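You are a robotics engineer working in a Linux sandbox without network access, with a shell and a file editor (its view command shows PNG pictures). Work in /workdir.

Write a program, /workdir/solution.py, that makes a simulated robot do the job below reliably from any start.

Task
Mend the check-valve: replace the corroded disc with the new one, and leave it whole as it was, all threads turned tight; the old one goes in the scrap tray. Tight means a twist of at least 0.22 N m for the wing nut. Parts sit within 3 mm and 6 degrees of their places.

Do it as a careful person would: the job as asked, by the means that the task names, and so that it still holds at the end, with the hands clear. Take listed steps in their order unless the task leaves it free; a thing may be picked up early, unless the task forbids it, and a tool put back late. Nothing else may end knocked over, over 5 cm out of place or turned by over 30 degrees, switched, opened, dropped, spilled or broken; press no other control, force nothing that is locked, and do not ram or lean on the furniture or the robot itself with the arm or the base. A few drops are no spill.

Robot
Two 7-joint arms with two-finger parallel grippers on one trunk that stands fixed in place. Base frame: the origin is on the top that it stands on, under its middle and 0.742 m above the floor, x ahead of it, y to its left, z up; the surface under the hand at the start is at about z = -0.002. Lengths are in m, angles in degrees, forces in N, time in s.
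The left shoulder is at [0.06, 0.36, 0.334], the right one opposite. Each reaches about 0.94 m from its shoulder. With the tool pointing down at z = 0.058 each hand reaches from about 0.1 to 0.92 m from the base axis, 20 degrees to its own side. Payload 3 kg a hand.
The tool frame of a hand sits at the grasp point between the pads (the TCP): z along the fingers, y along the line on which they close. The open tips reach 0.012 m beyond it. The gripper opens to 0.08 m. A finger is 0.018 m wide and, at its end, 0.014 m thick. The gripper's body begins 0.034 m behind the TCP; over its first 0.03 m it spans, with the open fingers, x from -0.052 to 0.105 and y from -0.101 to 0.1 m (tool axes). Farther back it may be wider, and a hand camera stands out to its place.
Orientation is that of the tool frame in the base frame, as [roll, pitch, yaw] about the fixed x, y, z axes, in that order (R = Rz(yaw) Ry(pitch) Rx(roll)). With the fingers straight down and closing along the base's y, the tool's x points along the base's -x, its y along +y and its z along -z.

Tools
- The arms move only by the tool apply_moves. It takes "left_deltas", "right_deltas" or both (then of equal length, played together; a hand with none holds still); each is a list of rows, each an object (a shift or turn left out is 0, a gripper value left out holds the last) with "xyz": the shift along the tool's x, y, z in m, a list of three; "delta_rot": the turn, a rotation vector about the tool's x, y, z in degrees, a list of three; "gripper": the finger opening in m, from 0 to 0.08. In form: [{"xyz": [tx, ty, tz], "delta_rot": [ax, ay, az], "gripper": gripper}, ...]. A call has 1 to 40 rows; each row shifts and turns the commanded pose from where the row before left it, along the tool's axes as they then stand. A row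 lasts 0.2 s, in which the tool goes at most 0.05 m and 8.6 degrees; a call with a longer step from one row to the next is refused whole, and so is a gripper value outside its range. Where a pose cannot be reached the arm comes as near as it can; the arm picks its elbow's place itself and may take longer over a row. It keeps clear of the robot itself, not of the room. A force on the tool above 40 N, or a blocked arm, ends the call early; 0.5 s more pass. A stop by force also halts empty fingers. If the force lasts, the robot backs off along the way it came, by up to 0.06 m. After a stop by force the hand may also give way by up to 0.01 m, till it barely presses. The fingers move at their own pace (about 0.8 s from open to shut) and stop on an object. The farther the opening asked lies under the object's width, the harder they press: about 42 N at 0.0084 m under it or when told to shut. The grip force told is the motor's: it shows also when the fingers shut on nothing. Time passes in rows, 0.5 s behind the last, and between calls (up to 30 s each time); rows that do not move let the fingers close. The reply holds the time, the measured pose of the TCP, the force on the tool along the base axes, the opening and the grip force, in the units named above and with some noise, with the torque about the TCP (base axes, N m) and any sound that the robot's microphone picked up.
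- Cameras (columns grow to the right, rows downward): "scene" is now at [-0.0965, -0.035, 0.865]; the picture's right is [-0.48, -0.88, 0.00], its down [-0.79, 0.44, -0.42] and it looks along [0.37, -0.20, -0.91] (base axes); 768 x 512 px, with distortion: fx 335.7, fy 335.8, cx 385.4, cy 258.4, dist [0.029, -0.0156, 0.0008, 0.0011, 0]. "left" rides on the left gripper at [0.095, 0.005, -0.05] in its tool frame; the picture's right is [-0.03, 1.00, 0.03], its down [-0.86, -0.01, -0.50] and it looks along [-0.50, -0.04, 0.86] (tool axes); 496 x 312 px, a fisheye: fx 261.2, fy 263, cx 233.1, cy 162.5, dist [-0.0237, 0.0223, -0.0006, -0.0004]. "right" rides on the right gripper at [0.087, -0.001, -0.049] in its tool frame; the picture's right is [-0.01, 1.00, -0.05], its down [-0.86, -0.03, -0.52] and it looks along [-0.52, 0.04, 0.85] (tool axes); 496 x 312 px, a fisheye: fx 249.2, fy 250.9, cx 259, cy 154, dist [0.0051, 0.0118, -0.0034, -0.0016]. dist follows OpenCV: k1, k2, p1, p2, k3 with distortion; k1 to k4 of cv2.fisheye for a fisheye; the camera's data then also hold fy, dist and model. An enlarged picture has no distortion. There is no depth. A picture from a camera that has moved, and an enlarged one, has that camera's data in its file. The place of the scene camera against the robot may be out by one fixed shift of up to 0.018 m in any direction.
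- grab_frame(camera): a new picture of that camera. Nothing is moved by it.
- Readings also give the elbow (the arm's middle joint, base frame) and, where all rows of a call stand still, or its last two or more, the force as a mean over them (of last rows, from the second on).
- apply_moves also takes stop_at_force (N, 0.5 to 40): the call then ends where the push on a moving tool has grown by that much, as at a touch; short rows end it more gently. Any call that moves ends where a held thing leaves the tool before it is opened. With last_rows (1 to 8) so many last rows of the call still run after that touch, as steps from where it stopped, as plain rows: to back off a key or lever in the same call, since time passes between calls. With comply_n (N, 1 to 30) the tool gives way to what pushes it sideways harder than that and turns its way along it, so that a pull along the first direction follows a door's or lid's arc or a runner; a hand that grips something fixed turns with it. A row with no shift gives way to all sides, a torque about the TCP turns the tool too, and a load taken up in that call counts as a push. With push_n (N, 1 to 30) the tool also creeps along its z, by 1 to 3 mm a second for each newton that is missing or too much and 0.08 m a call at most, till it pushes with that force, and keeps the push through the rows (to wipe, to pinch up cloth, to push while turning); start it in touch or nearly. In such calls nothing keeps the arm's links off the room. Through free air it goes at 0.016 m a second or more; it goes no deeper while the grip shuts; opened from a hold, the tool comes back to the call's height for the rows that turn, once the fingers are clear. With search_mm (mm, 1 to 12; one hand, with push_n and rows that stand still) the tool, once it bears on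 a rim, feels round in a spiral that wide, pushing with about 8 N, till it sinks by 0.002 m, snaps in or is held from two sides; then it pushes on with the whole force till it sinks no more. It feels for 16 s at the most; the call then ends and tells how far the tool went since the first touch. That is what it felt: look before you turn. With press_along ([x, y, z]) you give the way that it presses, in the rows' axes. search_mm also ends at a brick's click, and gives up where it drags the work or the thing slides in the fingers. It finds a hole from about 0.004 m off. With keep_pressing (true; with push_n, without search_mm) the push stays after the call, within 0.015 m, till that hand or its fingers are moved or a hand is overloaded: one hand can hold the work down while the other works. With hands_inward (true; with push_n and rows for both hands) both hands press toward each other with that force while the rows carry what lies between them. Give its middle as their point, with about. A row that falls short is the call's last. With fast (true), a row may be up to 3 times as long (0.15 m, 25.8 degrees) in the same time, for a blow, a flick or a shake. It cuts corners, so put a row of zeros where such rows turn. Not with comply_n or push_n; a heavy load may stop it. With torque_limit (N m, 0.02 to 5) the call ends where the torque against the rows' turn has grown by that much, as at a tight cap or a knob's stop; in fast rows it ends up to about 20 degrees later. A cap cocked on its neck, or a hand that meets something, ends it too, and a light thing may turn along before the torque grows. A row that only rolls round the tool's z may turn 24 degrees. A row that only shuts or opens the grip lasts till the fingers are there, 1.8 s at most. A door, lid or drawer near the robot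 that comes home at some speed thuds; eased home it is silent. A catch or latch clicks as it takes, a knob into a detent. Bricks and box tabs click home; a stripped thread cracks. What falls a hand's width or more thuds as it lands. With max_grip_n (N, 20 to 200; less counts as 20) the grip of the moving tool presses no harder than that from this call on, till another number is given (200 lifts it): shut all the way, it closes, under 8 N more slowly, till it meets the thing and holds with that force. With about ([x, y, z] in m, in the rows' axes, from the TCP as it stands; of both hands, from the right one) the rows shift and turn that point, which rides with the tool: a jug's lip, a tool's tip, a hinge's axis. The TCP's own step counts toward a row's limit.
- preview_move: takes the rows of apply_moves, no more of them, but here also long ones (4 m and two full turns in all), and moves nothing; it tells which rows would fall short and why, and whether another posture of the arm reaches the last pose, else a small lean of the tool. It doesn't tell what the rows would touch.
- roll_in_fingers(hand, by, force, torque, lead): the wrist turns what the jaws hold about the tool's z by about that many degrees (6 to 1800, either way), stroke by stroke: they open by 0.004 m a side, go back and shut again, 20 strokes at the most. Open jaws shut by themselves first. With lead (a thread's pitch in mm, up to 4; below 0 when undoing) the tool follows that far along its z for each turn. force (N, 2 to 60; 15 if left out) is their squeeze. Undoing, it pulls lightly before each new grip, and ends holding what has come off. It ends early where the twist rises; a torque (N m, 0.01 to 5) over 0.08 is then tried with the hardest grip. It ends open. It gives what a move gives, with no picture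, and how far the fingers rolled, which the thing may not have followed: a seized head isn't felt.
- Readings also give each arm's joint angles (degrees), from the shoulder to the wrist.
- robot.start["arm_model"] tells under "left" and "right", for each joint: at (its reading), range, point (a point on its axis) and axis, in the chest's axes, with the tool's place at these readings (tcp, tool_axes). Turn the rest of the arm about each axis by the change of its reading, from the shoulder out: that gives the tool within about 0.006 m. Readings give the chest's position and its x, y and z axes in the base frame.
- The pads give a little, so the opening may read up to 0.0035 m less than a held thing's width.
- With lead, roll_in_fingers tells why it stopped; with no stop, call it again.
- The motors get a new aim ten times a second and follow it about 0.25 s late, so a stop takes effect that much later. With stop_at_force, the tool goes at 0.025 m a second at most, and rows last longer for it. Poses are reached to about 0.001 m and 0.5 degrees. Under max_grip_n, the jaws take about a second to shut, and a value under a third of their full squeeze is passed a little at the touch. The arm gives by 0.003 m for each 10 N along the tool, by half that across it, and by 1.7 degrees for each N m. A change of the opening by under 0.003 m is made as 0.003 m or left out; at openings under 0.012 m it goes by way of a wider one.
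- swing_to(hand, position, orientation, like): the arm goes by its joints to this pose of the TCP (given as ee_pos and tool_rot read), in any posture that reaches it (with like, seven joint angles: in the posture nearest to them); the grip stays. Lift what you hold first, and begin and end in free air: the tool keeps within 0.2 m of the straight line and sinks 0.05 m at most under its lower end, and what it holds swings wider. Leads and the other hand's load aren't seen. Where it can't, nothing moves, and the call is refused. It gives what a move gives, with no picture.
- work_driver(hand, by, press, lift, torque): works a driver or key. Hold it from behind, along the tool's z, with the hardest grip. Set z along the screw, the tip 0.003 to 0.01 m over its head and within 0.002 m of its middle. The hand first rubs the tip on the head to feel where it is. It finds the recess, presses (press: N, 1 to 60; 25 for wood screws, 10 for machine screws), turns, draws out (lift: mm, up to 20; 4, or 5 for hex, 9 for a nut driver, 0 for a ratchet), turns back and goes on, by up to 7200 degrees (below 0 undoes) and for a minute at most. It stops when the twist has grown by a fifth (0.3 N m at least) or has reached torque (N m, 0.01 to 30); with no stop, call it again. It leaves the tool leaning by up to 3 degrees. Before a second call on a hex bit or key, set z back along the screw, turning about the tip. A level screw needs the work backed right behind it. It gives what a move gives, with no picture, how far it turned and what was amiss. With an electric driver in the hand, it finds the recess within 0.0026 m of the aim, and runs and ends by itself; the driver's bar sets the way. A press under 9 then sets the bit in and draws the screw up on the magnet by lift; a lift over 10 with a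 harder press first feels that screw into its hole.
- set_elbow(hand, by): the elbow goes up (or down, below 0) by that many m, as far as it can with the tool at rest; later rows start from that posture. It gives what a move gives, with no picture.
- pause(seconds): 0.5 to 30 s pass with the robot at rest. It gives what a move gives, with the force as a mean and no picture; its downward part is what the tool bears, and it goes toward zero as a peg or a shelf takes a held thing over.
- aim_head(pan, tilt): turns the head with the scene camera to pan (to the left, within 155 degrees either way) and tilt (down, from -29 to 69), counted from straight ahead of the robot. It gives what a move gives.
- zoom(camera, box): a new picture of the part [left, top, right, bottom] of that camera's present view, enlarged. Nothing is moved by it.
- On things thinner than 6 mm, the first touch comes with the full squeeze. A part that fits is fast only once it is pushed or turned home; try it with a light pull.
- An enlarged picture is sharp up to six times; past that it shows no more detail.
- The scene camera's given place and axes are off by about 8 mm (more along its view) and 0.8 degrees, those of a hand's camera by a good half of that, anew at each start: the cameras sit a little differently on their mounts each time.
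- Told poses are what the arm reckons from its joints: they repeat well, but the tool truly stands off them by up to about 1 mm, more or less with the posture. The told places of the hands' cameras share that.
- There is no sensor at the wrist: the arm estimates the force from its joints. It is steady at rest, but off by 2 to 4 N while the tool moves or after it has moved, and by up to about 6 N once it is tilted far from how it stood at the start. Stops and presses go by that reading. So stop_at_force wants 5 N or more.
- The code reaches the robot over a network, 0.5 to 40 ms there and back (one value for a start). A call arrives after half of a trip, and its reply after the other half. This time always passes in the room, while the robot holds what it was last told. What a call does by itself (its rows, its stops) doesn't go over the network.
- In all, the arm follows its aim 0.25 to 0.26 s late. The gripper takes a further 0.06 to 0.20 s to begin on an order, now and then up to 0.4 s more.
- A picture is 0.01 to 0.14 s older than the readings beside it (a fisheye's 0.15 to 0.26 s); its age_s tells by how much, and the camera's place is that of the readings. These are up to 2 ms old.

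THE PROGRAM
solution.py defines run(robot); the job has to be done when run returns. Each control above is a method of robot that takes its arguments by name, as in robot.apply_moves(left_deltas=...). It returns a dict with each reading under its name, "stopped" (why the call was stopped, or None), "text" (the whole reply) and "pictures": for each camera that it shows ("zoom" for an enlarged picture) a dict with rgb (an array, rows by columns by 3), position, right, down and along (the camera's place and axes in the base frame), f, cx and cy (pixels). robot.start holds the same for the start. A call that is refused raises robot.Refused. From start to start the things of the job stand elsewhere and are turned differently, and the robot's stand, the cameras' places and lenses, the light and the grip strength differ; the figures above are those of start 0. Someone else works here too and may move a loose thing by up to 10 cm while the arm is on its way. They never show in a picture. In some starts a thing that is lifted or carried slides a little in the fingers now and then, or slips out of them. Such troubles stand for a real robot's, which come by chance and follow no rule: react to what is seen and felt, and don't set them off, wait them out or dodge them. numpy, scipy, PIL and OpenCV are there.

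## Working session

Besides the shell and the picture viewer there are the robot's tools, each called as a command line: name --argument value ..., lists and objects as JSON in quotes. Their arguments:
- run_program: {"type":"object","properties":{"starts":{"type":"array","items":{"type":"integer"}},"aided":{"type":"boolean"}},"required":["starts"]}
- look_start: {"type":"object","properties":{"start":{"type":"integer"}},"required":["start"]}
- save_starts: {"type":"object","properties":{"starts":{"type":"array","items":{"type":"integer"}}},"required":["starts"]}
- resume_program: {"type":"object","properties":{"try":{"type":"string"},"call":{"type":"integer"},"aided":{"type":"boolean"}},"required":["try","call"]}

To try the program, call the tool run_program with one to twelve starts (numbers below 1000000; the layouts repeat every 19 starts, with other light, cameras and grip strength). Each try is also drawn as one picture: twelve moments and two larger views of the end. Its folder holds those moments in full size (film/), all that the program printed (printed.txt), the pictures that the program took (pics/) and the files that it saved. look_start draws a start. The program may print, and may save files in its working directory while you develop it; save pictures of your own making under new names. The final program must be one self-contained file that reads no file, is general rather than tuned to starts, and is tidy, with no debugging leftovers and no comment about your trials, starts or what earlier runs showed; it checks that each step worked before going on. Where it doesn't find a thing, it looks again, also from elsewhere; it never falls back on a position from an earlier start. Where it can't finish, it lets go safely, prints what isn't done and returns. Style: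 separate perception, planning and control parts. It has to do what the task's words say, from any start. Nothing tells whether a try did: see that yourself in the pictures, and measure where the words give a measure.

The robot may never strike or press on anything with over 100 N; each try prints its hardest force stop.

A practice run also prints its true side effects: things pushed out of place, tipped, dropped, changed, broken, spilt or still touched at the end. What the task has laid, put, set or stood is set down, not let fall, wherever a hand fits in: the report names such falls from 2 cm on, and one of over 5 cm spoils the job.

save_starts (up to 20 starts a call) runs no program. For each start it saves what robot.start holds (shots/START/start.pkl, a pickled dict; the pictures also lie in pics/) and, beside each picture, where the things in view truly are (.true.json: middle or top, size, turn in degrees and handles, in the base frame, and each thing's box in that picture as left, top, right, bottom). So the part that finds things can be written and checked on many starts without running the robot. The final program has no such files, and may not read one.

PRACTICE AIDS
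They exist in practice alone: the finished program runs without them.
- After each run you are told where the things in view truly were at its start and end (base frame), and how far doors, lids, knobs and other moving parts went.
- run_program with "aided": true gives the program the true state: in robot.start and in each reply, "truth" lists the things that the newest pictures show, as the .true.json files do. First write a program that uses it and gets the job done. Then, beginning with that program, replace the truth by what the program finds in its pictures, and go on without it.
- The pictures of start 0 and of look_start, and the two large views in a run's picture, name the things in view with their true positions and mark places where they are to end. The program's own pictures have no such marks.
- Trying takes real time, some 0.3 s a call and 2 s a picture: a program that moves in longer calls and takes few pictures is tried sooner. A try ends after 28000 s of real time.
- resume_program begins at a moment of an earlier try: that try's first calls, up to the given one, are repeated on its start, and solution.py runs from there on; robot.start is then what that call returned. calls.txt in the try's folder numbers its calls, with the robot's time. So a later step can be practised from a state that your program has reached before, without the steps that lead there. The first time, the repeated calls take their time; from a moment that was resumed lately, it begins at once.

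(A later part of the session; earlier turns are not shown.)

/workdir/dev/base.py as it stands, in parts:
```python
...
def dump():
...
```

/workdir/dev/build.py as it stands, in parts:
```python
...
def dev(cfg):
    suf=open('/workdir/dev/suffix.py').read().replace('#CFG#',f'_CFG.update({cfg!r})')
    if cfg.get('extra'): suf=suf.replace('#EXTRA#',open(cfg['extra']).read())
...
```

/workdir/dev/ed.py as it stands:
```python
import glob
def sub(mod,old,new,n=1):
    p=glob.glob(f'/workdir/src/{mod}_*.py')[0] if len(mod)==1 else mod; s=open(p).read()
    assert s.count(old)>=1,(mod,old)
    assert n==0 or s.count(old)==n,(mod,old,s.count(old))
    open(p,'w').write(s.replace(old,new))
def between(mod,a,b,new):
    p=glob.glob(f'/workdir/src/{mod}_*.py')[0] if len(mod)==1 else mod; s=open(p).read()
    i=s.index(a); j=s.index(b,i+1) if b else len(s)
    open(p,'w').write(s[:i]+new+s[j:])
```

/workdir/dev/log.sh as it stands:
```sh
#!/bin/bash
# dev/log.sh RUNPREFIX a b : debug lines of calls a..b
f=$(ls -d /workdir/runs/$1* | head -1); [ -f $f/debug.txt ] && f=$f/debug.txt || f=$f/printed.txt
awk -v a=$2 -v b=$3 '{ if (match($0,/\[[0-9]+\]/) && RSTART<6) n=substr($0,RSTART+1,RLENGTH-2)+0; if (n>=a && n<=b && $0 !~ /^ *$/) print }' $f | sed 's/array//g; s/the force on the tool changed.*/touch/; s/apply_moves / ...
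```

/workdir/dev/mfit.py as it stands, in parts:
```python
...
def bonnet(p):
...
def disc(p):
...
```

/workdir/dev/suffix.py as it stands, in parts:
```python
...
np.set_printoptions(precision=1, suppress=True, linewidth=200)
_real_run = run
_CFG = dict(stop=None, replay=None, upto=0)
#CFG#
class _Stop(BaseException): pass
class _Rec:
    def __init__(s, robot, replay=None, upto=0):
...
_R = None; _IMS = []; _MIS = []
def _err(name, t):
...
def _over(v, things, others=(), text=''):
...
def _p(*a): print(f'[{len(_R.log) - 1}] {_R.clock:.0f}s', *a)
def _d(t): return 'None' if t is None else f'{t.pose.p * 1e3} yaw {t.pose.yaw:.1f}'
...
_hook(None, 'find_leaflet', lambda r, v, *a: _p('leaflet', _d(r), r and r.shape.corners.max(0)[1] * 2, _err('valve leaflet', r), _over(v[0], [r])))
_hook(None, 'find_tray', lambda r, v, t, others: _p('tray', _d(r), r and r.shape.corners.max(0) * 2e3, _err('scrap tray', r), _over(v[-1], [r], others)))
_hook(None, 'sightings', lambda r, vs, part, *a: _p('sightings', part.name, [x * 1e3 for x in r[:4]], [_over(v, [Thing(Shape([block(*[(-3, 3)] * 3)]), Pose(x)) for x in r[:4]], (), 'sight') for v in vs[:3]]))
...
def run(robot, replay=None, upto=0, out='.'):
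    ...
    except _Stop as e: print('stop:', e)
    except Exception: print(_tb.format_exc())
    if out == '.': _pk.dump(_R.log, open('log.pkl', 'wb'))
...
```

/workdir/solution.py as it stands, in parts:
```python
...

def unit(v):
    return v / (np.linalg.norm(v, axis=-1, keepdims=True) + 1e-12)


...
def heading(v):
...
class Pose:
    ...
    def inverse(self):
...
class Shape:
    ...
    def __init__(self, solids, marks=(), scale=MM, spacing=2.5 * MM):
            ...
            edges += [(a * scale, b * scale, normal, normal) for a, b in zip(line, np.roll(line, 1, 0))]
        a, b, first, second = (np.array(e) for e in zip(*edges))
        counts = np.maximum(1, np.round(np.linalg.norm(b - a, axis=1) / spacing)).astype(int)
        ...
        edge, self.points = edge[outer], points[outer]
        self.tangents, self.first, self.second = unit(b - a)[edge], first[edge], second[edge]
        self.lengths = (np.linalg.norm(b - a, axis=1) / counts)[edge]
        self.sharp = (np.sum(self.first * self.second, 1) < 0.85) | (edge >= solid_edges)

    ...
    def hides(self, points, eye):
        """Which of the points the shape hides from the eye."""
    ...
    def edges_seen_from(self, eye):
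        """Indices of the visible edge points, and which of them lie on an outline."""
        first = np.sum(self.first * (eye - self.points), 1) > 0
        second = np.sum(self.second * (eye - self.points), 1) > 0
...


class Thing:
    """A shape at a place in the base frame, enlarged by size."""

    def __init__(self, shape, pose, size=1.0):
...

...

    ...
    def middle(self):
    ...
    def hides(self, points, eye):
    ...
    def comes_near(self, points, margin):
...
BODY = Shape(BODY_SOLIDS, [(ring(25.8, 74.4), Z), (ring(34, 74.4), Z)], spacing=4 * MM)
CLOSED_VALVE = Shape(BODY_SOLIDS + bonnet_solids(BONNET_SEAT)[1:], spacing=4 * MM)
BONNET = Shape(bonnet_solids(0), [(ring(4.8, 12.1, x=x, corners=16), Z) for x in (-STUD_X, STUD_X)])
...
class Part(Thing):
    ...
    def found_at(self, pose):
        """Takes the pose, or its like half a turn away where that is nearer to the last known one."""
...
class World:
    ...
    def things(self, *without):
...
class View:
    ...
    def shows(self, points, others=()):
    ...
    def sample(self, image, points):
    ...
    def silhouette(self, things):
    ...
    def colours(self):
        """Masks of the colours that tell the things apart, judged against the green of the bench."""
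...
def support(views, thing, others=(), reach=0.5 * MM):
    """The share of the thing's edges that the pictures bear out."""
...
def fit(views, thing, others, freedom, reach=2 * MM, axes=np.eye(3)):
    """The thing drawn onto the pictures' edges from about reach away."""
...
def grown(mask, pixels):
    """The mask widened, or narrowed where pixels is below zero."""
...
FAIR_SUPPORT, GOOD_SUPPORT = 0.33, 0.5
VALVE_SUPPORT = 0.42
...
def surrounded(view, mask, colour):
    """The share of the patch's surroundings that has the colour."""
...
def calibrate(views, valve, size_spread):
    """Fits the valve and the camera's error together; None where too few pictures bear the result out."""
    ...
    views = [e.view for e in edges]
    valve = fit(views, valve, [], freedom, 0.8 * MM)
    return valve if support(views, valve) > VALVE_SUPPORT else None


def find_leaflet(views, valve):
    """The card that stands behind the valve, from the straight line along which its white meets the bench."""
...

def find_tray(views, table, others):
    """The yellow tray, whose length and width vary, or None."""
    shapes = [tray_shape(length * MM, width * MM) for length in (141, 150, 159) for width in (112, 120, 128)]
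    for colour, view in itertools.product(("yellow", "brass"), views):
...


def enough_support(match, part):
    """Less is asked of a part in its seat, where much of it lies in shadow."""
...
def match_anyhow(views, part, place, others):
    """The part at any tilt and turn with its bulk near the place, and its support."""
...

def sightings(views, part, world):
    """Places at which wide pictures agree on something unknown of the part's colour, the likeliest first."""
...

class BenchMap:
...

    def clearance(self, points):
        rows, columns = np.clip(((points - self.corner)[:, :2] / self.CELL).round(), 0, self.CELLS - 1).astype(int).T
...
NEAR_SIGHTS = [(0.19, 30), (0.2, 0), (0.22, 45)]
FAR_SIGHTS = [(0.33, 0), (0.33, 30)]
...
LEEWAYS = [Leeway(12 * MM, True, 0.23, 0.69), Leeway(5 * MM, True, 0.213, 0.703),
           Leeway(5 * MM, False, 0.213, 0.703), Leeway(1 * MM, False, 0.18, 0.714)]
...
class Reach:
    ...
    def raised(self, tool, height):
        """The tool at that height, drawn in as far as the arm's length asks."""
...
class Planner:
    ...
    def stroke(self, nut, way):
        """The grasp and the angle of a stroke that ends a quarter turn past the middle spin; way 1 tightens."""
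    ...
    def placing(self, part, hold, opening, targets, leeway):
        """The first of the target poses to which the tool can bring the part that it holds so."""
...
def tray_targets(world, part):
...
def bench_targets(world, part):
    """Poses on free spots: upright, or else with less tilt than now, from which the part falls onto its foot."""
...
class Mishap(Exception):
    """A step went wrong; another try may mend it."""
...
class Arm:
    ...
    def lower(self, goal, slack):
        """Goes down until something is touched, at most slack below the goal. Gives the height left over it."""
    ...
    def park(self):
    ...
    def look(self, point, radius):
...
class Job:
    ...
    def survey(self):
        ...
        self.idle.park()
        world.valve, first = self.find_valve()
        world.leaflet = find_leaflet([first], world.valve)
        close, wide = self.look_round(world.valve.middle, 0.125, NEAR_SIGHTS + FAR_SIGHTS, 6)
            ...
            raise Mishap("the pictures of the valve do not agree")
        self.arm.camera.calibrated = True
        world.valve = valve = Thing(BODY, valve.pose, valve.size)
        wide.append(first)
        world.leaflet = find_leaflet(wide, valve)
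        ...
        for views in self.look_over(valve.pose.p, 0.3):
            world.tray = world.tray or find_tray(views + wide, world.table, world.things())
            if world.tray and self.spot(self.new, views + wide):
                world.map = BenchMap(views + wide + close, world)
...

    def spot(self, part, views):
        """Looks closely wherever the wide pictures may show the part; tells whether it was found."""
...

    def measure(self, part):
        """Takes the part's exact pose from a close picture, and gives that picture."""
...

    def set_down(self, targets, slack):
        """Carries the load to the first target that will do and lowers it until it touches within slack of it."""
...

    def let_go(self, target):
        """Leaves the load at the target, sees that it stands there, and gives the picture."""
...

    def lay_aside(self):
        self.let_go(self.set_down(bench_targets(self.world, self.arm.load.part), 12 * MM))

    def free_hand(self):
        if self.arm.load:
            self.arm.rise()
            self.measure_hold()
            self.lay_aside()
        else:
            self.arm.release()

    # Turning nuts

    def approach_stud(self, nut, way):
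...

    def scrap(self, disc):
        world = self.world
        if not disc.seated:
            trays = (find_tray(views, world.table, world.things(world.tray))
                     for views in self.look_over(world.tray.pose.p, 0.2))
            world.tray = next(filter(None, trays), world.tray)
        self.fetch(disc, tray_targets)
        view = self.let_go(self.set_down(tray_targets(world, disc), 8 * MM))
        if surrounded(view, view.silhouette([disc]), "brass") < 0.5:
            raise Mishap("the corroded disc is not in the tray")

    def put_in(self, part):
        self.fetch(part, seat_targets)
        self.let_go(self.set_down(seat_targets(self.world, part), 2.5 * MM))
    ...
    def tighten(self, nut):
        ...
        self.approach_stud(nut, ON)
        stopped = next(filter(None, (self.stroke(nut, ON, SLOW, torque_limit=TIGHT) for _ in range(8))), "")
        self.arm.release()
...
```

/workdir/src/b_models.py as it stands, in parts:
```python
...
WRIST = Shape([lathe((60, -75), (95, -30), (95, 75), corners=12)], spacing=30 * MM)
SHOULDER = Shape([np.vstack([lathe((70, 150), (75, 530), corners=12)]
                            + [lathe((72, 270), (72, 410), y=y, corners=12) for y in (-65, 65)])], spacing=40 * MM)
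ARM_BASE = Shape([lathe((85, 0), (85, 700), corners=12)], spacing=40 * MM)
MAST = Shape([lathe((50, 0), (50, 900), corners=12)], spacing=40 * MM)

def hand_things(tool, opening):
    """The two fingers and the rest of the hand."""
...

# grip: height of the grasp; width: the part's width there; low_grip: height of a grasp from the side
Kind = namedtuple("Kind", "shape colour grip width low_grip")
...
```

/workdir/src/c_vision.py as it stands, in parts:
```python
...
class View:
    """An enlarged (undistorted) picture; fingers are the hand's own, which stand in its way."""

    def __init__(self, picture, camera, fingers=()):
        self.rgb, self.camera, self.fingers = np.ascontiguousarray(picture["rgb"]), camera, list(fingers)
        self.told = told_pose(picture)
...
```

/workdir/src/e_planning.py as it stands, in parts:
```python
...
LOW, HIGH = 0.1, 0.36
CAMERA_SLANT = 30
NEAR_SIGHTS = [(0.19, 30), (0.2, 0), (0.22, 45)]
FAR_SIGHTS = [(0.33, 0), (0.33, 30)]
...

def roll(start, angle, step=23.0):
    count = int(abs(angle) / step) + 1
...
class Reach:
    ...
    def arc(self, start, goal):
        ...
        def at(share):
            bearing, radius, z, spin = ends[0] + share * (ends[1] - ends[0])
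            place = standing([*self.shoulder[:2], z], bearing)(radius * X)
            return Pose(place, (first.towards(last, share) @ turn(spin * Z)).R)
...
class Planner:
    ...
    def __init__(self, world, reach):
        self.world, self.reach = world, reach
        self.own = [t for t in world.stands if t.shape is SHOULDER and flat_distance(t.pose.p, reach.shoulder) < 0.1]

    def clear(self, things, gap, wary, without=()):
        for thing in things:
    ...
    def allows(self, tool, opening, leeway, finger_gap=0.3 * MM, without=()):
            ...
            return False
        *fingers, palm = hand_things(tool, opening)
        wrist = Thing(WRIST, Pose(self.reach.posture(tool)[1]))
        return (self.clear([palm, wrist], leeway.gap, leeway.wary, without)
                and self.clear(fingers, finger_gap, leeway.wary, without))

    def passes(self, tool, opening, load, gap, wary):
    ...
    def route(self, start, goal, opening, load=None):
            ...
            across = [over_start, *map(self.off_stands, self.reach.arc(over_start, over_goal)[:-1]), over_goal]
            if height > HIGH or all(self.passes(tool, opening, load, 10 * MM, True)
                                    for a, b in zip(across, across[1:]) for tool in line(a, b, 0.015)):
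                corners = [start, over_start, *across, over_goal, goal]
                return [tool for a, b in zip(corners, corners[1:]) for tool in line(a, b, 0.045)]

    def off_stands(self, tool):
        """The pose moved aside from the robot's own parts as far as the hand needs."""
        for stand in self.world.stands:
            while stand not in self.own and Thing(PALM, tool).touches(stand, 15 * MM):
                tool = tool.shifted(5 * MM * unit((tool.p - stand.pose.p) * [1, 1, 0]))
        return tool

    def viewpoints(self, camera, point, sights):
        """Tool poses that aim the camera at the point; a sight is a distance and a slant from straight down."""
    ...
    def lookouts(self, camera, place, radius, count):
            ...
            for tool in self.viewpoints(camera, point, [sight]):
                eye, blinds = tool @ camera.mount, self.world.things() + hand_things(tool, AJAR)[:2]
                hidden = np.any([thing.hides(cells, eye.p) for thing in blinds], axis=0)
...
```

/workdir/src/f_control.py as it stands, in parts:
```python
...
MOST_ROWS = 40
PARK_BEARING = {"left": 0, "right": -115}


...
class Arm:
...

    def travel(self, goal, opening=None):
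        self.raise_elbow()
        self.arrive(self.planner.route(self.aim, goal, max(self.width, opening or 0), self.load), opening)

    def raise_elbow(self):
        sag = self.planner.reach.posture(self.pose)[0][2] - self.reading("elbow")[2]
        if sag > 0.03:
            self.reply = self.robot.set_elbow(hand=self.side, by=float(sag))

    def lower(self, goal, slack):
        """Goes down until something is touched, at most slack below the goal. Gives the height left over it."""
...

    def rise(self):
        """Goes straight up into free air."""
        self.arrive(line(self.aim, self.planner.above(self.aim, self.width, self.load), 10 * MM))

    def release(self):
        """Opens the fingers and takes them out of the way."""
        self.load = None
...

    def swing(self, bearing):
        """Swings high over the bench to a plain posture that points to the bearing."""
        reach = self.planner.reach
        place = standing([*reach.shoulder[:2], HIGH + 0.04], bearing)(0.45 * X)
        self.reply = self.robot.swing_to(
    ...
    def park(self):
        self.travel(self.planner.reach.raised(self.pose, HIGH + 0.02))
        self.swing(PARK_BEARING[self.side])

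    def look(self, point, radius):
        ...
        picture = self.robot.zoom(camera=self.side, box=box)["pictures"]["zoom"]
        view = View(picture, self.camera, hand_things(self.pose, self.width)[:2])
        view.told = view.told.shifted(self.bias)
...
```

View /workdir/runs/020_start33/film/11_369s.png

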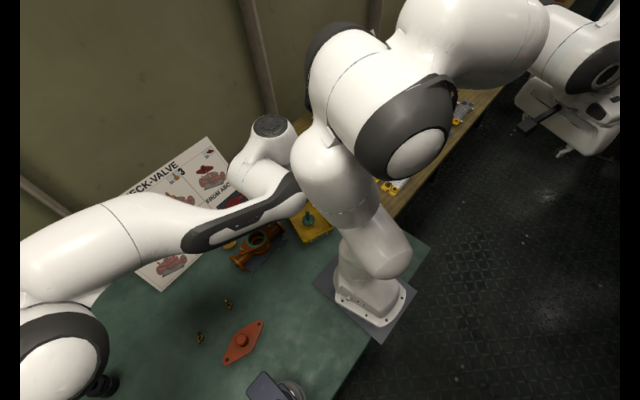

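```bash
cd /workdir && python3 - <<'E'
import json,glob,collections
names=collections.Counter()
for s in range(19):
    seen={}
    for c in ['scene','right','left']:
        for t in json.load(open(f'shots/{s}/pics/000_{c}.true.json'))['things']:
            seen[t['name']]=t
    o=[]
    for n,t in seen.items():
        if n in('wing nut','valve bonnet','valve leaflet','new disc','scrap tray','corroded disc','check-valve'): continue
        c=t.get('centre',t.get('top'))
        o.append(f"{n}({c[0]:.2f},{c[1]:.2f},{c[2]:.2f})")
    print(s,' '.join(o)[:330])
E
python3 dev/mont.py 4 0.5 runs/018_start{19,20,21,22,23,24,25,26,27,28}/film/11* runs/020_start{29,30}/film/11*
```

```text
0 channel plate(0.35,-0.79,0.01)
1 clamping nut(0.23,-0.68,0.00) cap nut(0.39,0.17,0.03)
2 clamping nut(0.34,-0.72,0.00)
3 clamping nut(0.17,-0.68,-0.00) channel plate(0.33,-0.82,0.01) plate rest(0.28,-0.79,-0.00)
4 clamping nut(0.27,-0.75,0.00)
5 clamping nut(0.24,-0.69,0.00)
6 clamping nut(0.32,-0.62,0.01)
7 clamping nut(0.28,-0.62,0.01)
8 clamping nut(0.29,-0.60,0.00) channel plate(0.19,-0.71,0.01) plate rest(0.34,-0.80,-0.00)
9 clamping nut(0.35,-0.65,0.00) channel plate(0.28,-0.81,0.01) plate rest(0.39,-0.80,-0.00)
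10 clamping nut(0.25,-0.65,0.00) cap nut(0.43,0.22,0.02) channel plate(0.37,-0.81,0.00)
11 cap nut(0.42,0.20,0.02) copper ring(0.35,0.23,0.01) nozzle(0.49,0.30,0.02) ring peg(0.35,0.23,0.00) clamping nut(0.28,-0.70,-0.00)
12 clamping nut(0.24,-0.70,0.00)
13 clamping nut(0.22,-0.66,0.01) channel plate(0.27,-0.81,0.01) cap nut(0.40,0.20,0.03)
14 clamping nut(0.36,-0.64,0.00)
15 clamping nut(0.40,-0.60,0.00)
16 clamping nut(0.23,-0.74,0.01) channel plate(0.50,-0.86,0.01) plate rest(0.38,-0.88,0.01)
17 clamping nut(0.23,-0.66,-0.00) cap nut(0.45,0.24,0.02)
18 clamping nut(0.28,-0.59,0.01) channel plate(0.33,-0.73,0.01)
```

View /workdir/pics/v.png

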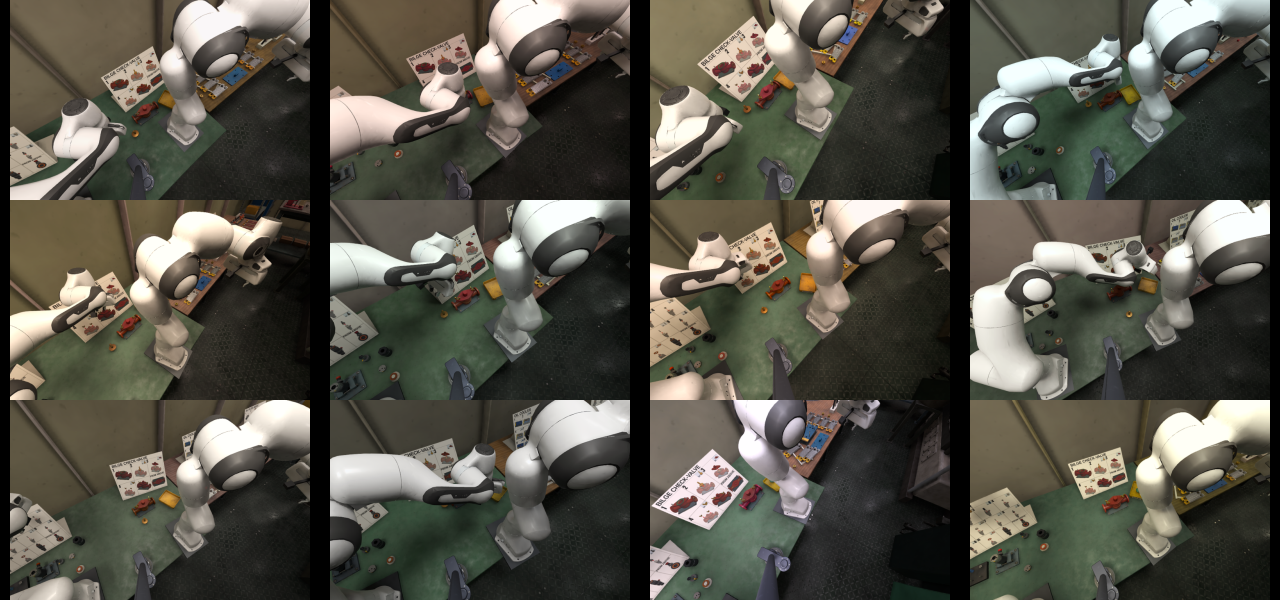

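```bash
cd /workdir/dev && python3 - <<'E'
from ed import *
# parked arm model and routes
between('b','SHOULDER = ','ARM_BASE','''SHOULDER = Shape([np.vstack([lathe((70, 150), (85, 700), corners=12), ring(85, 600, x=-20, corners=12)]
                            + [lathe((72, 270), (72, 410), y=y, corners=12) for y in (-75, 75)])], spacing=40 * MM)
''')
sub('e','''flat_distance(t.pose.p, reach.shoulder) < 0.1]
''','''flat_distance(t.pose.p, reach.shoulder) < 0.1]
        self.berth = BERTH
''')
sub('e','''CAMERA_SLANT = 30
''','''BERTH = 15 * MM
CAMERA_SLANT = 30
''')
sub('e','''                return [tool for a, b in zip(corners, corners[1:]) for tool in line(a, b, 0.045)]
''','''                corners = [start, *map(self.off_stands, path(corners)[:-1]), goal]
                return path(corners)
''')
sub('e','''            if height > HIGH or all(self.passes(tool, opening, load, 10 * MM, True)
                                    for a, b in zip(across, across[1:]) for tool in line(a, b, 0.015)):
''','''            if height > HIGH or all(self.passes(tool, opening, load, 10 * MM, True) for tool in path(across, 0.015)):
''')
sub('e','''def roll(start''','''def path(corners, step=0.045):
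    return [pose for start, goal in zip(corners, corners[1:]) for pose in line(start, goal, step)]


def roll(start''')
between('e','    def off_stands','    def viewpoints','''    def off_stands(self, tool):
        """The pose moved aside from the robot's own parts until hand and wrist give them a berth."""
        for stand in self.world.stands:
            while stand not in self.own and any(thing.touches(stand, self.berth) for thing in self.bulk(tool)):
                tool = tool.shifted(5 * MM * unit((tool.p - stand.pose.p) * [1, 1, 0]))
        return tool

''')
sub('e','''        *fingers, palm = hand_things(tool, opening)
        wrist = Thing(WRIST, Pose(self.reach.posture(tool)[1]))
        return (self.clear([palm, wrist], leeway.gap, leeway.wary, without)
                and self.clear(fingers, finger_gap, leeway.wary, without))
''','''        return (self.clear(self.bulk(tool), leeway.gap, leeway.wary, without)
                and self.clear(fingers(tool, opening), finger_gap, leeway.wary, without))
''')
sub('e','''    def clear(self, things''','''    def bulk(self, tool):
        return [Thing(PALM, tool), Thing(WRIST, Pose(self.reach.posture(tool)[1]))]

    def clear(self, things''')
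between('b','def hand_things','# grip: height','''def fingers(tool, opening):
    return [Thing(FINGER, tool @ turn(angle * Z) @ Pose(opening / 2 * Y)) for angle in (0, 180)]


def whole_hand(tool, opening):
    return fingers(tool, opening) + [Thing(PALM, tool)]


''')
sub('e','hand_things(tool, AJAR)[:2]','fingers(tool, AJAR)')
sub('f','hand_things(self.pose, self.width)[:2]','fingers(self.pose, self.width)')
sub('e','hand_things','whole_hand',0)
sub('c','''fingers are the hand's own, which stand in its way."""

    def __init__(self, picture, camera, fingers=()):
        self.rgb, self.camera, self.fingers = np.ascontiguousarray(picture["rgb"]), camera, list(fingers)''','''the hand's own fingers stand in its way."""

    def __init__(self, picture, camera, own_fingers=()):
        self.rgb, self.camera, self.fingers = np.ascontiguousarray(picture["rgb"]), camera, list(own_fingers)''')
sub('f','''PARK_BEARING = {"left": 0, "right": -115}''','''PARK_BEARING = {"left": 0, "right": -115}
PARK_RADIUS = {"left": 0.45, "right": 0.54}''')
sub('f','def swing(self, bearing):','def swing(self, bearing, radius=0.45):')
sub('f','(0.45 * X)','(radius * X)')
sub('f','self.swing(PARK_BEARING[self.side])','self.swing(PARK_BEARING[self.side], PARK_RADIUS[self.side])')
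between('f','    def travel','    def raise_elbow','''    def travel(self, goal, opening=None):
        """Goes through free air to the goal; after a route that failed, the next gives the other arm more room."""
        self.raise_elbow()
        route = self.planner.route(self.aim, goal, max(self.width, opening or 0), self.load)
        try:
            self.arrive(route, opening)
        finally:
            self.planner.berth = min(self.planner.berth + BERTH, 0.08) if "meet" in self.reply["text"] else BERTH

''')
between('f','    def rise','    def release','''    def rise(self):
        """Goes straight up into free air, unless the hand is high over everything."""
        if self.aim.p[2] < self.planner.world.table + 2 * LOW:
            self.arrive(line(self.aim, self.planner.above(self.aim, self.width, self.load), 10 * MM))

''')
# dev suffix: debug lines to a file
sub('/workdir/dev/suffix.py','''_real_run = run
''','''_real_run = run
import io as _io, builtins as _bi
_OUT = _io.StringIO()
def print(*a): _bi.print(*a, file=_OUT)
''')
between('/workdir/dev/suffix.py',"    except Exception: print(_tb",None,'''    except Exception: print(_tb.format_exc()); _bi.print(_tb.format_exc()[-900:])
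    for i, im in enumerate(_IMS): cv2.imwrite(f'{out}/ov{i:03d}.jpg', im)
    if out != '.': return _bi.print(_OUT.getvalue())
    _pk.dump(_R.log, open('log.pkl', 'wb')); open('debug.txt', 'w').write(_OUT.getvalue())
    _bi.print('\\n'.join([m for m in _MIS if int(m[1:m.index(']')]) >= upto][:10] + [l[:150] for l in _OUT.getvalue().split('\\n') if l.startswith(('Stopped', 'The valve', 'Not done', 'stop:'))]))
    _bi.print(f'calls {len(_R.log)} clock {_R.clock:.0f} real {_time.time() - t0:.0f} cpu {_time.process_time() - c0:.0f}')
''')
E
cd ..; grep -n "meet" runs/*/printed.txt | cut -c1-220 | sort -u -t: -k1,1 | head; cat dev/replay.py; du -sh runs; df -h /workdir | tail -1
```

```text
runs/004_start0/printed.txt:31:     ([0.258, -0.292, 0.09], -91.0, 0, [0.079, 0.101]) [-32.3, -98.4, 56.6, 173.7, 57.0, 102.1, -113.2] ["right hand out of reach, approached as far as the arm can: row 1 (row 1: the arm wo
runs/013_start0/printed.txt:2:   [2] apply_moves None | left hand out of reach, approached as far as the arm can: row 13 (row 13: the arm would meet the other arm; short by 0.005 m and 0.0 degrees)
runs/013_start4/printed.txt:2:   [2] apply_moves None | left hand out of reach, approached as far as the arm can: row 13 (row 13: the arm would meet the other arm; short by 0.016 m and 2.0 degrees)
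runs/018_start28/printed.txt:5:   [25] apply_moves left hand out of reach, approached as far as the arm can: row 5 (row 5: the arm would meet the other arm; short by 0.004 m and 0.0 degrees)
runs/020_start33/printed.txt:65:   [135] apply_moves left hand out of reach, approached as far as the arm can: row 3 (row 3: the arm would meet the other arm; short by 0.005 m and 0.0 degrees)
"""python3 dev/replay.py RUNDIR : replays the logged replies through the current source; overlays in /workdir/pics/rp"""
import sys,pickle,os,glob; sys.path.insert(0,'/workdir/dev')
from build import dev
class Fake:
    class Refused(Exception): pass
os.makedirs('/workdir/pics/rp',exist_ok=True); os.system('rm -f /workdir/pics/rp/*')
cfg=dict(x.split('=',1) for x in sys.argv[2:])
import tempfile; D=tempfile.mkdtemp(); open(D+'/sol_dev.py','w').write(dev(cfg)); sys.path.insert(0,D); import sol_dev
sol_dev.run(Fake,pickle.load(open(glob.glob(f'/workdir/runs/{sys.argv[1]}*')[0]+'/log.pkl','rb')),10**6,'/workdir/pics/rp')
922M	runs
/dev/vda        252G  2.4G   79G   3% /
```

```bash
cd /workdir/dev && python3 - <<'E'
from ed import *
between('g','    def spot(','    def measure(','''    def spot(self, part, places):
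        """Looks closely at the first few of the places; tells whether the part was found."""
        others = self.world.things(part)
        for place in places[:4]:
            close, _ = self.look_round(place, 1.7 * part.radius, NEAR_SIGHTS + FAR_SIGHTS, 3)
            match, share = match_anyhow(close, part, place, others) if close else (None, 0)
            if close and share > enough_support(match, part):
                part.found_at(match.pose)
                return True
        return False

    def search(self, part):
        """Finds a part that is lost."""
        if part.lost and not self.spot(part, landings(part, self.world)):
            for views in self.look_over(part.pose.p, 0.15):
                if self.spot(part, sightings(views, part, self.world)):
                    return
            raise Mishap(f"the {part.name} is not to be seen")

    def change_arms(self):
        self.arm.park()
        self.arm, self.idle = self.idle, self.arm
        self.arm.swing(heading(self.world.valve.pose.p - self.arm.planner.reach.shoulder))

    def use(self, arm):
        """Makes this the arm at work, and fits its camera and its reckoning to the valve the first time."""
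        if arm is not self.arm:
            self.change_arms()
        if not arm.camera.calibrated:
            known = self.world.valve
            shapes = [CLOSED_VALVE, BODY] if self.bonnet.seated else [BODY, CLOSED_VALVE]
            close, _ = self.look_round(known.middle, 0.125, NEAR_SIGHTS + FAR_SIGHTS, 5)
            valve = first(calibrate(close, Thing(shape, known.pose, known.size), 0) for shape in shapes)
            if not valve:
                self.change_arms()
                raise Mishap("the pictures of the valve do not agree")
            arm.bias = arm.bias + known.pose.p - valve.pose.p

''')
sub('g','''        self.arm.camera.calibrated = True
        world.valve = valve''','''        world.valve = valve''')
sub('g','self.spot(self.new, views + wide)','self.spot(self.new, sightings(views + wide, self.new, world))')
sub('g','world.valve, first = self.find_valve()','world.valve, overview = self.find_valve()')
sub('g','find_leaflet([first], world.valve)','find_leaflet([overview], world.valve)')
sub('g','wide.append(first)','wide.append(overview)')
sub('d','''    valve = fit(views, valve, [], freedom, 0.8 * MM)
    return valve if support(views, valve) > VALVE_SUPPORT else None
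''','''    valve, camera = fit(views, valve, [], freedom, 0.8 * MM), views[0].camera
    camera.calibrated = support(views, valve) > VALVE_SUPPORT
    if not camera.calibrated:
        camera.error = Pose()
    return valve if camera.calibrated else None
''')
sub('a','''def unit(v):''','''def first(results):
    """The first of the results that is anything, or None."""
    return next(filter(None, results), None)


def unit(v):''')
sub('a','''        a, b, first, second = (np''','''        a, b, left, right = (np''')
sub('a','self.tangents, self.first, self.second = unit(b - a)[edge], first[edge], second[edge]','self.tangents, self.left, self.right = unit(b - a)[edge], left[edge], right[edge]')
sub('a','self.first * self.second','self.left * self.right')
between('a','        first = np.sum(self.first','\n\nclass Thing','''        left, right = (np.sum(normals * (eye - self.points), 1) > 0 for normals in (self.left, self.right))
        seen = np.flatnonzero((left != right) | (left & self.sharp))
        seen = seen[~self.hides(self.points[seen], eye)]
        return seen, (left != right)[seen]
''')
sub('d','''def sightings(views''','''def landings(part, world):
    """Where a part last known over the valve or the tray would come down; there its colour may not give it away."""
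    drops = [part.middle - fall * Z for fall in np.arange(0, part.middle[2] - world.table, 4 * MM)]
    under = [thing for thing in world.things(part) if thing in (world.valve, world.tray) or thing.shape is BONNET]
    return [place for place in drops if any(thing.comes_near(place[None], 12 * MM) for thing in under)][:1]


def bare(view, place, radius, others):
    """Whether the picture shows nothing but the bench within radius of the place."""
    cells = place + np.vstack([ring(r, 0) for r in np.arange(5 * MM, radius, 4 * MM)])
    covered = view.finger_mask | grown(view.silhouette([t for t in others if t.radius < 0.2]), 8)
    cells = cells[view.shows(cells) & ~view.sample(covered, cells)]
    return np.count_nonzero(view.sample(grown(~view.colours["bench"], -3), cells)) <= 0.02 * len(cells)


def sightings(views''')
between('g','    def set_down','    def let_go','''    def place_for_load(self, targets):
        arm, (part, hold) = self.arm, self.arm.load
        target = first(arm.planner.placing(part, hold, arm.width + 16 * MM, targets, leeway) for leeway in LEEWAYS)
        if not target:
            raise Mishap(f"there is no room to set the {part.name} down")
        return target

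    def preview(self, target, radius):
        """Carries the load high over the target and gives a picture of the place."""
        arm = self.arm
        tool = target @ arm.load.hold.inverse()
        arm.travel(arm.planner.off_stands(arm.planner.reach.raised(tool, tool.p[2] + 0.085)))
        return arm.look(target.p, radius)

    def set_down(self, targets, slack):
        """Carries the load to the first target that will do and lowers it until it touches within slack of it."""
        arm, part = self.arm, self.arm.load.part
        for _ in range(TRIES):
            target = self.place_for_load(targets)
            arm.travel(arm.planner.above(target @ arm.load.hold.inverse(), arm.width, arm.load))
            if not self.measure_hold():
                break
        early = arm.lower(target @ arm.load.hold.inverse(), 2 * slack)
        if early > slack:
            raise Mishap(f"the {part.name} met something {early / MM:.0f} mm early")
        return target

''')
between('g','    def lay_aside','    def free_hand','''    def lay_aside(self):
        """Stands the load on a spot of the bench that is seen to be free."""
        world, part = self.world, self.arm.load.part
        for _ in range(3):
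            targets = bench_targets(world, part)
            target = self.place_for_load(targets)
            spot, radius = np.array([*target.p[:2], world.table]), part.radius + 20 * MM
            if bare(self.preview(target, radius), spot, radius, world.things()):
                break
            world.map.take(spot)
        self.let_go(self.set_down(targets, 12 * MM))

''')
between('g','    def scrap','    def put_in','''    def scrap(self, disc):
        world = self.world
        if not disc.seated:
            world.tray = first(find_tray(views, world) for views in self.look_over(world.tray.pose.p, 0.2)) or world.tray
        self.fetch(disc, tray_targets)
        view = self.preview(self.place_for_load(tray_targets(world, disc)), EVERYTHING)
        if support([view], world.tray, world.things(world.tray), 3 * MM) < GOOD_SUPPORT:
            world.tray = find_tray([view], world) or world.tray
        view = self.let_go(self.set_down(tray_targets(world, disc), 8 * MM))
        if surrounded(view, view.silhouette([disc]), "brass") < 0.5:
            raise Mishap("the corroded disc is not in the tray")

''')
sub('g','find_tray(views + wide, world.table, world.things())','find_tray(views + wide, world)')
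sub('d','''def find_tray(views, table, others):
    """The yellow tray, whose length and width vary, or None."""
''','''def find_tray(views, world):
    """The yellow tray, whose length and width vary, or None."""
    table, others = world.table, world.things(world.tray)
''')
sub('g','stopped = next(filter(None, (self.stroke(nut, ON, SLOW, torque_limit=TIGHT) for _ in range(8))), "")','stopped = first(self.stroke(nut, ON, SLOW, torque_limit=TIGHT) for _ in range(8)) or ""')
sub('d','''    def clearance(self''','''    def take(self, spot):
        """Notes that something stands at the spot."""
        self.room = np.minimum(self.room, np.linalg.norm(self.cells - spot, axis=1) - 0.03)

    def clearance(self''')
S='/workdir/dev/suffix.py'
sub(S,"lambda r, v, t, others: _p('tray', _d(r), r and r.shape.corners.max(0) * 2e3, _err('scrap tray', r), _over(v[-1], [r], others)))","lambda r, v, w: _p('tray', _d(r), r and r.shape.corners.max(0) * 2e3, _err('scrap tray', r), _over(v[-1], [r], w.things(w.tray))))\n_hook(None, 'bare', lambda r, v, pl, rad, o: _p('bare', r, pl * 1e3, _over(v, [Thing(Shape([lathe((rad, 0), (rad, .001))], scale=1), Pose(pl))], (), f'bare {r}')))\n_hook(Job, 'preview', lambda v, j, t, rad: rad > .5 and _p('tray seen', f'{support([v], j.world.tray, j.world.things(j.world.tray), 3 * MM):.2f}', _err('scrap tray', j.world.tray), _over(v, [j.world.tray])))")
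E
cd .. && python3 dev/build.py && python3 -m pyflakes solution.py 2>&1 | head
```

```text
1649 lines
python3.13: No module named pyflakes
```

run_program --starts '[31,33,0]' --aided true

```text
start 31: the program ran to its end; ended at 829 s after 315 calls; force stops 0; side effects: none; picture: runs/021_start31/film.png
truly, at the start (base frame, m): new disc middle [0.172, -0.201, 0.03], turned 89.0 degrees; valve bonnet middle [0.353, -0.282, 0.084], turned -85.0 degrees; wing nut middle [0.348, -0.227, 0.084], turned -85.0 degrees; wing nut middle [0.358, -0.337, 0.085], turned 12.0 degrees; scrap tray top [0.256, -0.52, -0.002], turned -107.0 degrees; valve leaflet middle [0.551, -0.304, 0.119], turned -101.0 degrees; scrap tray middle [0.256, -0.52, 0.008], turned -107.0 degrees; clamping nut middle [0.357, -0.692, 0.002], turned -59.0 degrees; clamping nut middle [0.24, -0.701, 0.002], turned -85.0 degrees; channel plate middle [0.373, -0.822, 0.011], turned -100.0 degrees; channel plate middle [0.457, -0.832, 0.01], turned -86.0 degrees; plate rest middle [0.358, -0.813, 0.002], turned -59.0 degrees
truly, at the end (base frame, m): valve bonnet middle [0.353, -0.282, 0.084], turned -85.0 degrees; wing nut middle [0.348, -0.227, 0.085], turned 161.0 degrees; wing nut middle [0.358, -0.337, 0.084], turned 50.0 degrees; injector leaflet middle [0.453, 0.443, 0.119], turned -84.0 degrees; cap nut middle [0.303, 0.242, 0.027], turned -30.0 degrees; nozzle middle [0.311, 0.325, 0.024], turned -135.0 degrees
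[132] the bonnet left the fingers
The valve has its new disc and is closed tight; the corroded disc is in the scrap tray.
calls 316 clock 828 real 670 cpu 39

start 33: the program ran to its end; ended at 491 s after 213 calls; force stops 0; side effects: nv nut is still touched; picture: runs/021_start33/film.png
truly, at the start (base frame, m): new disc middle [0.454, -0.182, 0.03], turned -79.0 degrees; valve bonnet middle [0.367, -0.239, 0.083], turned -89.0 degrees; wing nut middle [0.366, -0.185, 0.085], turned -165.0 degrees; wing nut middle [0.368, -0.293, 0.085], turned -32.0 degrees; scrap tray top [0.314, -0.415, 0.0], turned -109.0 degrees; scrap tray middle [0.314, -0.415, 0.01], turned -109.0 degrees; valve leaflet middle [0.588, -0.147, 0.121], turned -85.0 degrees; clamping nut middle [0.364, -0.637, 0.004], turned -99.0 degrees; clamping nut middle [0.297, -0.652, 0.004], turned -111.0 degrees; cap nut middle [0.364, 0.247, 0.027], turned -53.0 degrees
truly, at the end (base frame, m): new disc middle [0.367, -0.239, 0.056], turned -80.0 degrees; valve bonnet middle [0.367, -0.238, 0.083], turned -88.0 degrees; wing nut middle [0.366, -0.183, 0.195], turned -137.0 degrees; wing nut middle [0.287, 0.041, 0.007], turned 157.0 degrees; corroded disc middle [0.317, -0.405, 0.034], turned -88.0 degrees; scrap tray top [0.314, -0.415, 0.0], turned -109.0 degrees; valve leaflet middle [0.588, -0.147, 0.121], turned -85.0 degrees; scrap tray middle [0.314, -0.415, 0.01], turned -109.0 degrees; injector leaflet middle [0.557, 0.541, 0.121], turned -77.0 degrees; nozzle middle [0.413, 0.357, 0.025], turned -82.0 degrees; cap nut middle [0.364, 0.247, 0.027], turned -53.0 degrees
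[194] the wing nut met something 3 mm early
[196] there is no room to set the wing nut down
[198] there is no room to set the wing nut down
[200] there is no room to set the wing nut down
[202] there is no room to set the wing nut down
[203] there is no room to set the wing nut down
[204] there is no room to set the wing nut down
[205] there is no room to set the wing nut down
[206] there is no room to set the wing nut down
[207] there is no room to set the wing nut down
Stopped because there is no room to set the wing nut down. Not done: screw the first nut on; screw the second nut on; tighten both nuts in turn.
Not done: moving the hand clear.
calls 214 clock 475 real 431 cpu 46

start 0: the program ran to its end; ended at 405 s after 156 calls; force stops 0; side effects: nv bonnet is still touched; picture: runs/021_start0/film.png
truly, at the start (base frame, m): new disc middle [0.186, -0.095, 0.034], turned 173.0 degrees; valve bonnet middle [0.259, -0.235, 0.089], turned -91.0 degrees; wing nut middle [0.26, -0.179, 0.09], turned -91.0 degrees; wing nut middle [0.258, -0.292, 0.09], turned -91.0 degrees; scrap tray top [0.23, -0.443, 0.002], turned -66.0 degrees; valve leaflet middle [0.469, -0.331, 0.129], turned -86.0 degrees; scrap tray middle [0.23, -0.443, 0.013], turned -66.0 degrees; channel plate middle [0.353, -0.792, 0.011], turned -96.0 degrees
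truly, at the end (base frame, m): new disc middle [0.186, -0.095, 0.034], turned 173.0 degrees; valve bonnet middle [0.131, 0.076, 0.206], turned -91.0 degrees; wing nut middle [0.248, 0.055, 0.01], turned -22.0 degrees; wing nut middle [0.369, 0.064, 0.01], turned -36.0 degrees; corroded disc middle [0.259, -0.235, 0.062], turned -91.0 degrees; scrap tray top [0.23, -0.443, 0.002], turned -66.0 degrees; copper ring middle [0.193, 0.24, 0.015], turned -116.0 degrees; ring peg middle [0.193, 0.24, 0.008], turned -116.0 degrees; cap nut middle [0.275, 0.224, 0.028], turned -118.0 degrees; nozzle middle [0.244, 0.373, 0.03], turned -153.0 degrees; channel plate middle [0.046, -0.788, 0.015], turned -91.0 degrees
[137] there is no room to set the bonnet down
[139] there is no room to set the bonnet down
[141] there is no room to set the bonnet down
[143] there is no room to set the bonnet down
[145] there is no room to set the bonnet down
[146] there is no room to set the bonnet down
[147] there is no room to set the bonnet down
[148] there is no room to set the bonnet down
[149] there is no room to set the bonnet down
[150] there is no room to set the bonnet down
Stopped because there is no room to set the bonnet down. Not done: lift the bonnet off; put the corroded disc in the scrap tray; put the new disc in; 
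Not done: moving the hand clear.
calls 157 clock 396 real 348 cpu 31
```

```bash
cd /workdir && dev/log.sh 021_start33 0 200 190 | grep -v twist | grep -E "bare|tray|MISH|\[19|\[18" ; echo; dev/log.sh 021_start0 0 140 190 | grep -v twist | grep -E "bare|tray|MISH|\[13|held"; dev/log.sh 021_start31 0 400 190 | grep -E "bare|tray|MISH|anyhow"
```

```text
[27] 57s tray [ 312.3 -415.9 -4. ] yaw 161.9 [150. 112. 60.] #8
[68] 194s bare True [296.6 -58.6 -4. ] #19
[106] 304s bare True [286.6 41.4 -4. ] #25
[122] 330s bare False [186.6 -28.6 -4. ] #31
[124] 333s bare True [336.6 131.4 -4. ] #32
[138] 357s tray seen 0.65 err [-1.7 -0.9 1. ] yaw -89.1 tilt 0.0/0 #37
[180] 440s held bonnet shift [ 0.3 0.2 -0. ] turn [0. 0.3 0.1] sup 0.67 err [-0.7 0.2 0.4] yaw 0.4 tilt 0.1/0 #51
 [181] stopped in row 21 (right hand): touch
[181] 445s lowered, left 0.7 F [ 0. 0.6 -2.9]
[184] 448s match bonnet [ 366.7 -238. 61.5] yaw -88.4 sup 0.66 err [-0.3 -0. -0.5] yaw -0.4 tilt 0.0/0 #52
[184] 448s == screw_on wing nut right
[186] 452s match wing nut [294.6 -58.9 -4. ] yaw 162.6 sup 0.80 err [-1.4 0.1 -0.2] yaw 0.6 tilt 0.0/0 #53
[190] 457s held wing nut shift [-0. 0.3 0.4] turn [-0. -0.2 0.1] sup 0.81 err [-1.4 -0.6 -0.2] yaw 0.4 tilt 0.2/0 #54
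[192] 461s held wing nut shift [-0.1 0.1 -0.2] turn [-0. -0.1 -0.1] sup 0.80 err [-0.3 -1.4 -0. ] yaw -0.4 tilt 0.2/0 #55
 [193] stopped in row 11 (right hand): touch
 [194] stopped in row 3 (right hand): touch
[194] 465s lowered, left 3.4 F [-2.4 -2.4 0.2]
[194] 465s MISHAP the wing nut met something 3 mm early
[194] 465s == free_hand right
[196] 466s held wing nut shift [ 0.6 -0.2 -0.2] turn [ 0. -0.5 -0.1] sup 0.80 err [-0.9 -0.7 0.4] yaw -0.3 tilt 0.4/0 #56
[196] 466s MISHAP there is no room to set the wing nut down
[196] 466s == free_hand right
[198] 469s held wing nut shift [-0.6 -0. -0.1] turn [0. 0.1 0. ] sup 0.80 err [-1.2 -1. -0.3] yaw -0.3 tilt 0.2/0 #57
[198] 469s MISHAP there is no room to set the wing nut down
[198] 469s == free_hand right
[200] 472s MISHAP there is no room to set the wing nut down

[27] 56s tray [ 233.3 -443.5 -2. ] yaw 21.4 [141. 120. 60.] #8
[72] 210s held wing nut shift [-2.3 0. 1.4] turn [-0. -0.3 -2.2] sup 0.76 err [ 2. -1.6 -0.5] yaw -0.1 tilt 0.4/0 #18
[75] 215s bare True [250.2 54.3 -2. ] #19
[77] 218s held wing nut shift [ 0.5 -0.1 -0.3] turn [-0. -0.1 -0. ] sup 0.76 err [ 1.6 -1. -0.6] yaw -0.2 tilt 0.0/0 #20
[119] 350s held wing nut shift [-1.7 -0.2 1.6] turn [-0. -0.2 7.7] sup 0.79 err [ 1.1 -0.6 -0.6] yaw 0.4 tilt 0.5/0 #24
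[121] 355s bare True [370.2 64.3 -2. ] #25
[123] 357s held wing nut shift [-0.3 0.3 -0.3] turn [ 0. 0.2 -0.5] sup 0.75 err [ 1.8 -1. -0.3] yaw 0.8 tilt 0.4/0 #26
[133] 376s held bonnet shift [ 0.2 -0. 0.4] turn [-0. 0.3 0.4] sup 0.67 err [ 0.1 -1. -0.1] yaw -0.7 tilt 0.3/0 #29
[135] 382s bare False [500.2 24.3 -2. ] #30
[137] 387s bare False [130.2 74.3 -2. ] #31
[137] 387s MISHAP there is no room to set the bonnet down
[137] 387s == free_hand left
[139] 389s held bonnet shift [-0.4 0.2 -0.3] turn [ 0. -1.1 -0.4] sup 0.68 err [-0.8 -1.4 -1. ] yaw 0.2 tilt 1.4/1 #32
[139] 389s MISHAP there is no room to set the bonnet down
[139] 389s == free_hand left
[25] 50s tray [ 255.9 -518.4 -5. ] yaw 163.0 [141. 112. 60.] #8
[33] 71s anyhow new disc [ 171.3 -200.8 -4.7] yaw -0.5 sup 0.81 err [-0.7 0.1 0.5] yaw -89.5 tilt 0.2/0 ['#12', '#13', '#14']
[73] 200s bare True [ 302.4 -101.7 -5. ] #19
[115] 324s bare True [362.4 -31.7 -5. ] #25
[129] 349s bare False [472.4 78.3 -5. ] #30
[131] 352s bare False [182.4 -81.7 -5. ] #31
[132] 354s MISHAP the bonnet left the fingers
[148] 385s anyhow bonnet [ 200.6 -127.5 -5.2] yaw -45.2 sup 0.80 err [-0.4 0.5 0.3] yaw -0.2 tilt 0.0/0 ['#35', '#36', '#37']
[171] 445s tray seen 0.64 err [-0.1 1.6 2. ] yaw 90.0 tilt 0.0/0 #45
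The valve has its new disc and is closed tight; the corroded disc is in the scrap tray.
```

```bash
cd /workdir && python3 dev/mont.py 4 0.6 runs/021_start33/ov{031,032,055,015}.jpg runs/021_start0/ov{030,031,015}.jpg runs/021_start31/ov{030,031,045,015}.jpg runs/021_start33/ov037.jpg;  dev/log.sh 021_start33 136 184 190
```

```text
[136] 353s held corroded disc shift [-1.5 0.2 1.1] turn [-0. 0.1 -2.4] sup 0.62 err [ 0.2 -0.2 -0.9] yaw 2.7 tilt 0.5/0 #36
[138] 357s tray seen 0.65 err [-1.7 -0.9 1. ] yaw -89.1 tilt 0.0/0 #37
[140] 360s held corroded disc shift [ 0.3 -0.5 0.1] turn [ 0. -0.5 1.6] sup 0.70 err [-0.9 -0.6 0.1] yaw 1.2 tilt 0.7/1 #38
 [141] stopped in row 16 (left hand): touch
[141] 364s lowered, left -0.3 F [-0.9 -0.5 -2.6]
[144] 366s match corroded disc [ 316. -405.1 -0. ] yaw -88.6 sup 0.81 err [-1. -0.1 0.4] yaw -0.6 tilt 0.0/0 #39
[144] 366s == put_in new disc left
[160] 404s calib [ 366.9 -238.5 -4.1] yaw -88.8 size 0.9578 cam [ 5.3 -1.5 7.5] [-0.3 -0.1 0.2] ['0.58#40', '0.67#41', '0.65#42', '0.64#43', '0.62#44']
[162] 408s match new disc [ 453.7 -181.8 -2.9] yaw 179.4 sup 0.74 err [-0.3 0.2 1.5] yaw 78.4 tilt 0.0/0 #45
[166] 414s held new disc shift [0. 0.8 0.2] turn [-0. -0.1 1.4] sup 0.75 err [0.1 0.7 1.3] yaw 76.9 tilt 0.4/0 #46
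[168] 416s held new disc shift [-0.4 -0.5 0.5] turn [-0. 0.7 -0.7] sup 0.74 err [-0.1 0.3 0.8] yaw 77.5 tilt 1.0/0 #47
 [169] stopped in row 26 (right hand): touch
[169] 422s lowered, left -0.1 F [-0.4 -1. -1.6]
[172] 425s match new disc [ 366.2 -238.4 22.4] yaw 179.9 sup 0.48 err [0.2 0.6 0.8] yaw 79.9 tilt 0.0/0 #48
[172] 425s == put_in bonnet right
[174] 430s match bonnet [337.7 130.7 -4. ] yaw -133.5 sup 0.71 err [-0.3 -0.3 -0. ] yaw 0.5 tilt 0.0/0 #49
[178] 435s held bonnet shift [-0.6 -0.1 0.1] turn [-0. -0.1 -0.3] sup 0.63 err [-0. -0. 0.1] yaw 0.6 tilt 0.1/0 #50
[180] 440s held bonnet shift [ 0.3 0.2 -0. ] turn [0. 0.3 0.1] sup 0.67 err [-0.7 0.2 0.4] yaw 0.4 tilt 0.1/0 #51
 [181] stopped in row 21 (right hand): touch
[181] 445s lowered, left 0.7 F [ 0. 0.6 -2.9]
[184] 448s match bonnet [ 366.7 -238. 61.5] yaw -88.4 sup 0.66 err [-0.3 -0. -0.5] yaw -0.4 tilt 0.0/0 #52
[184] 448s == screw_on wing nut right
```

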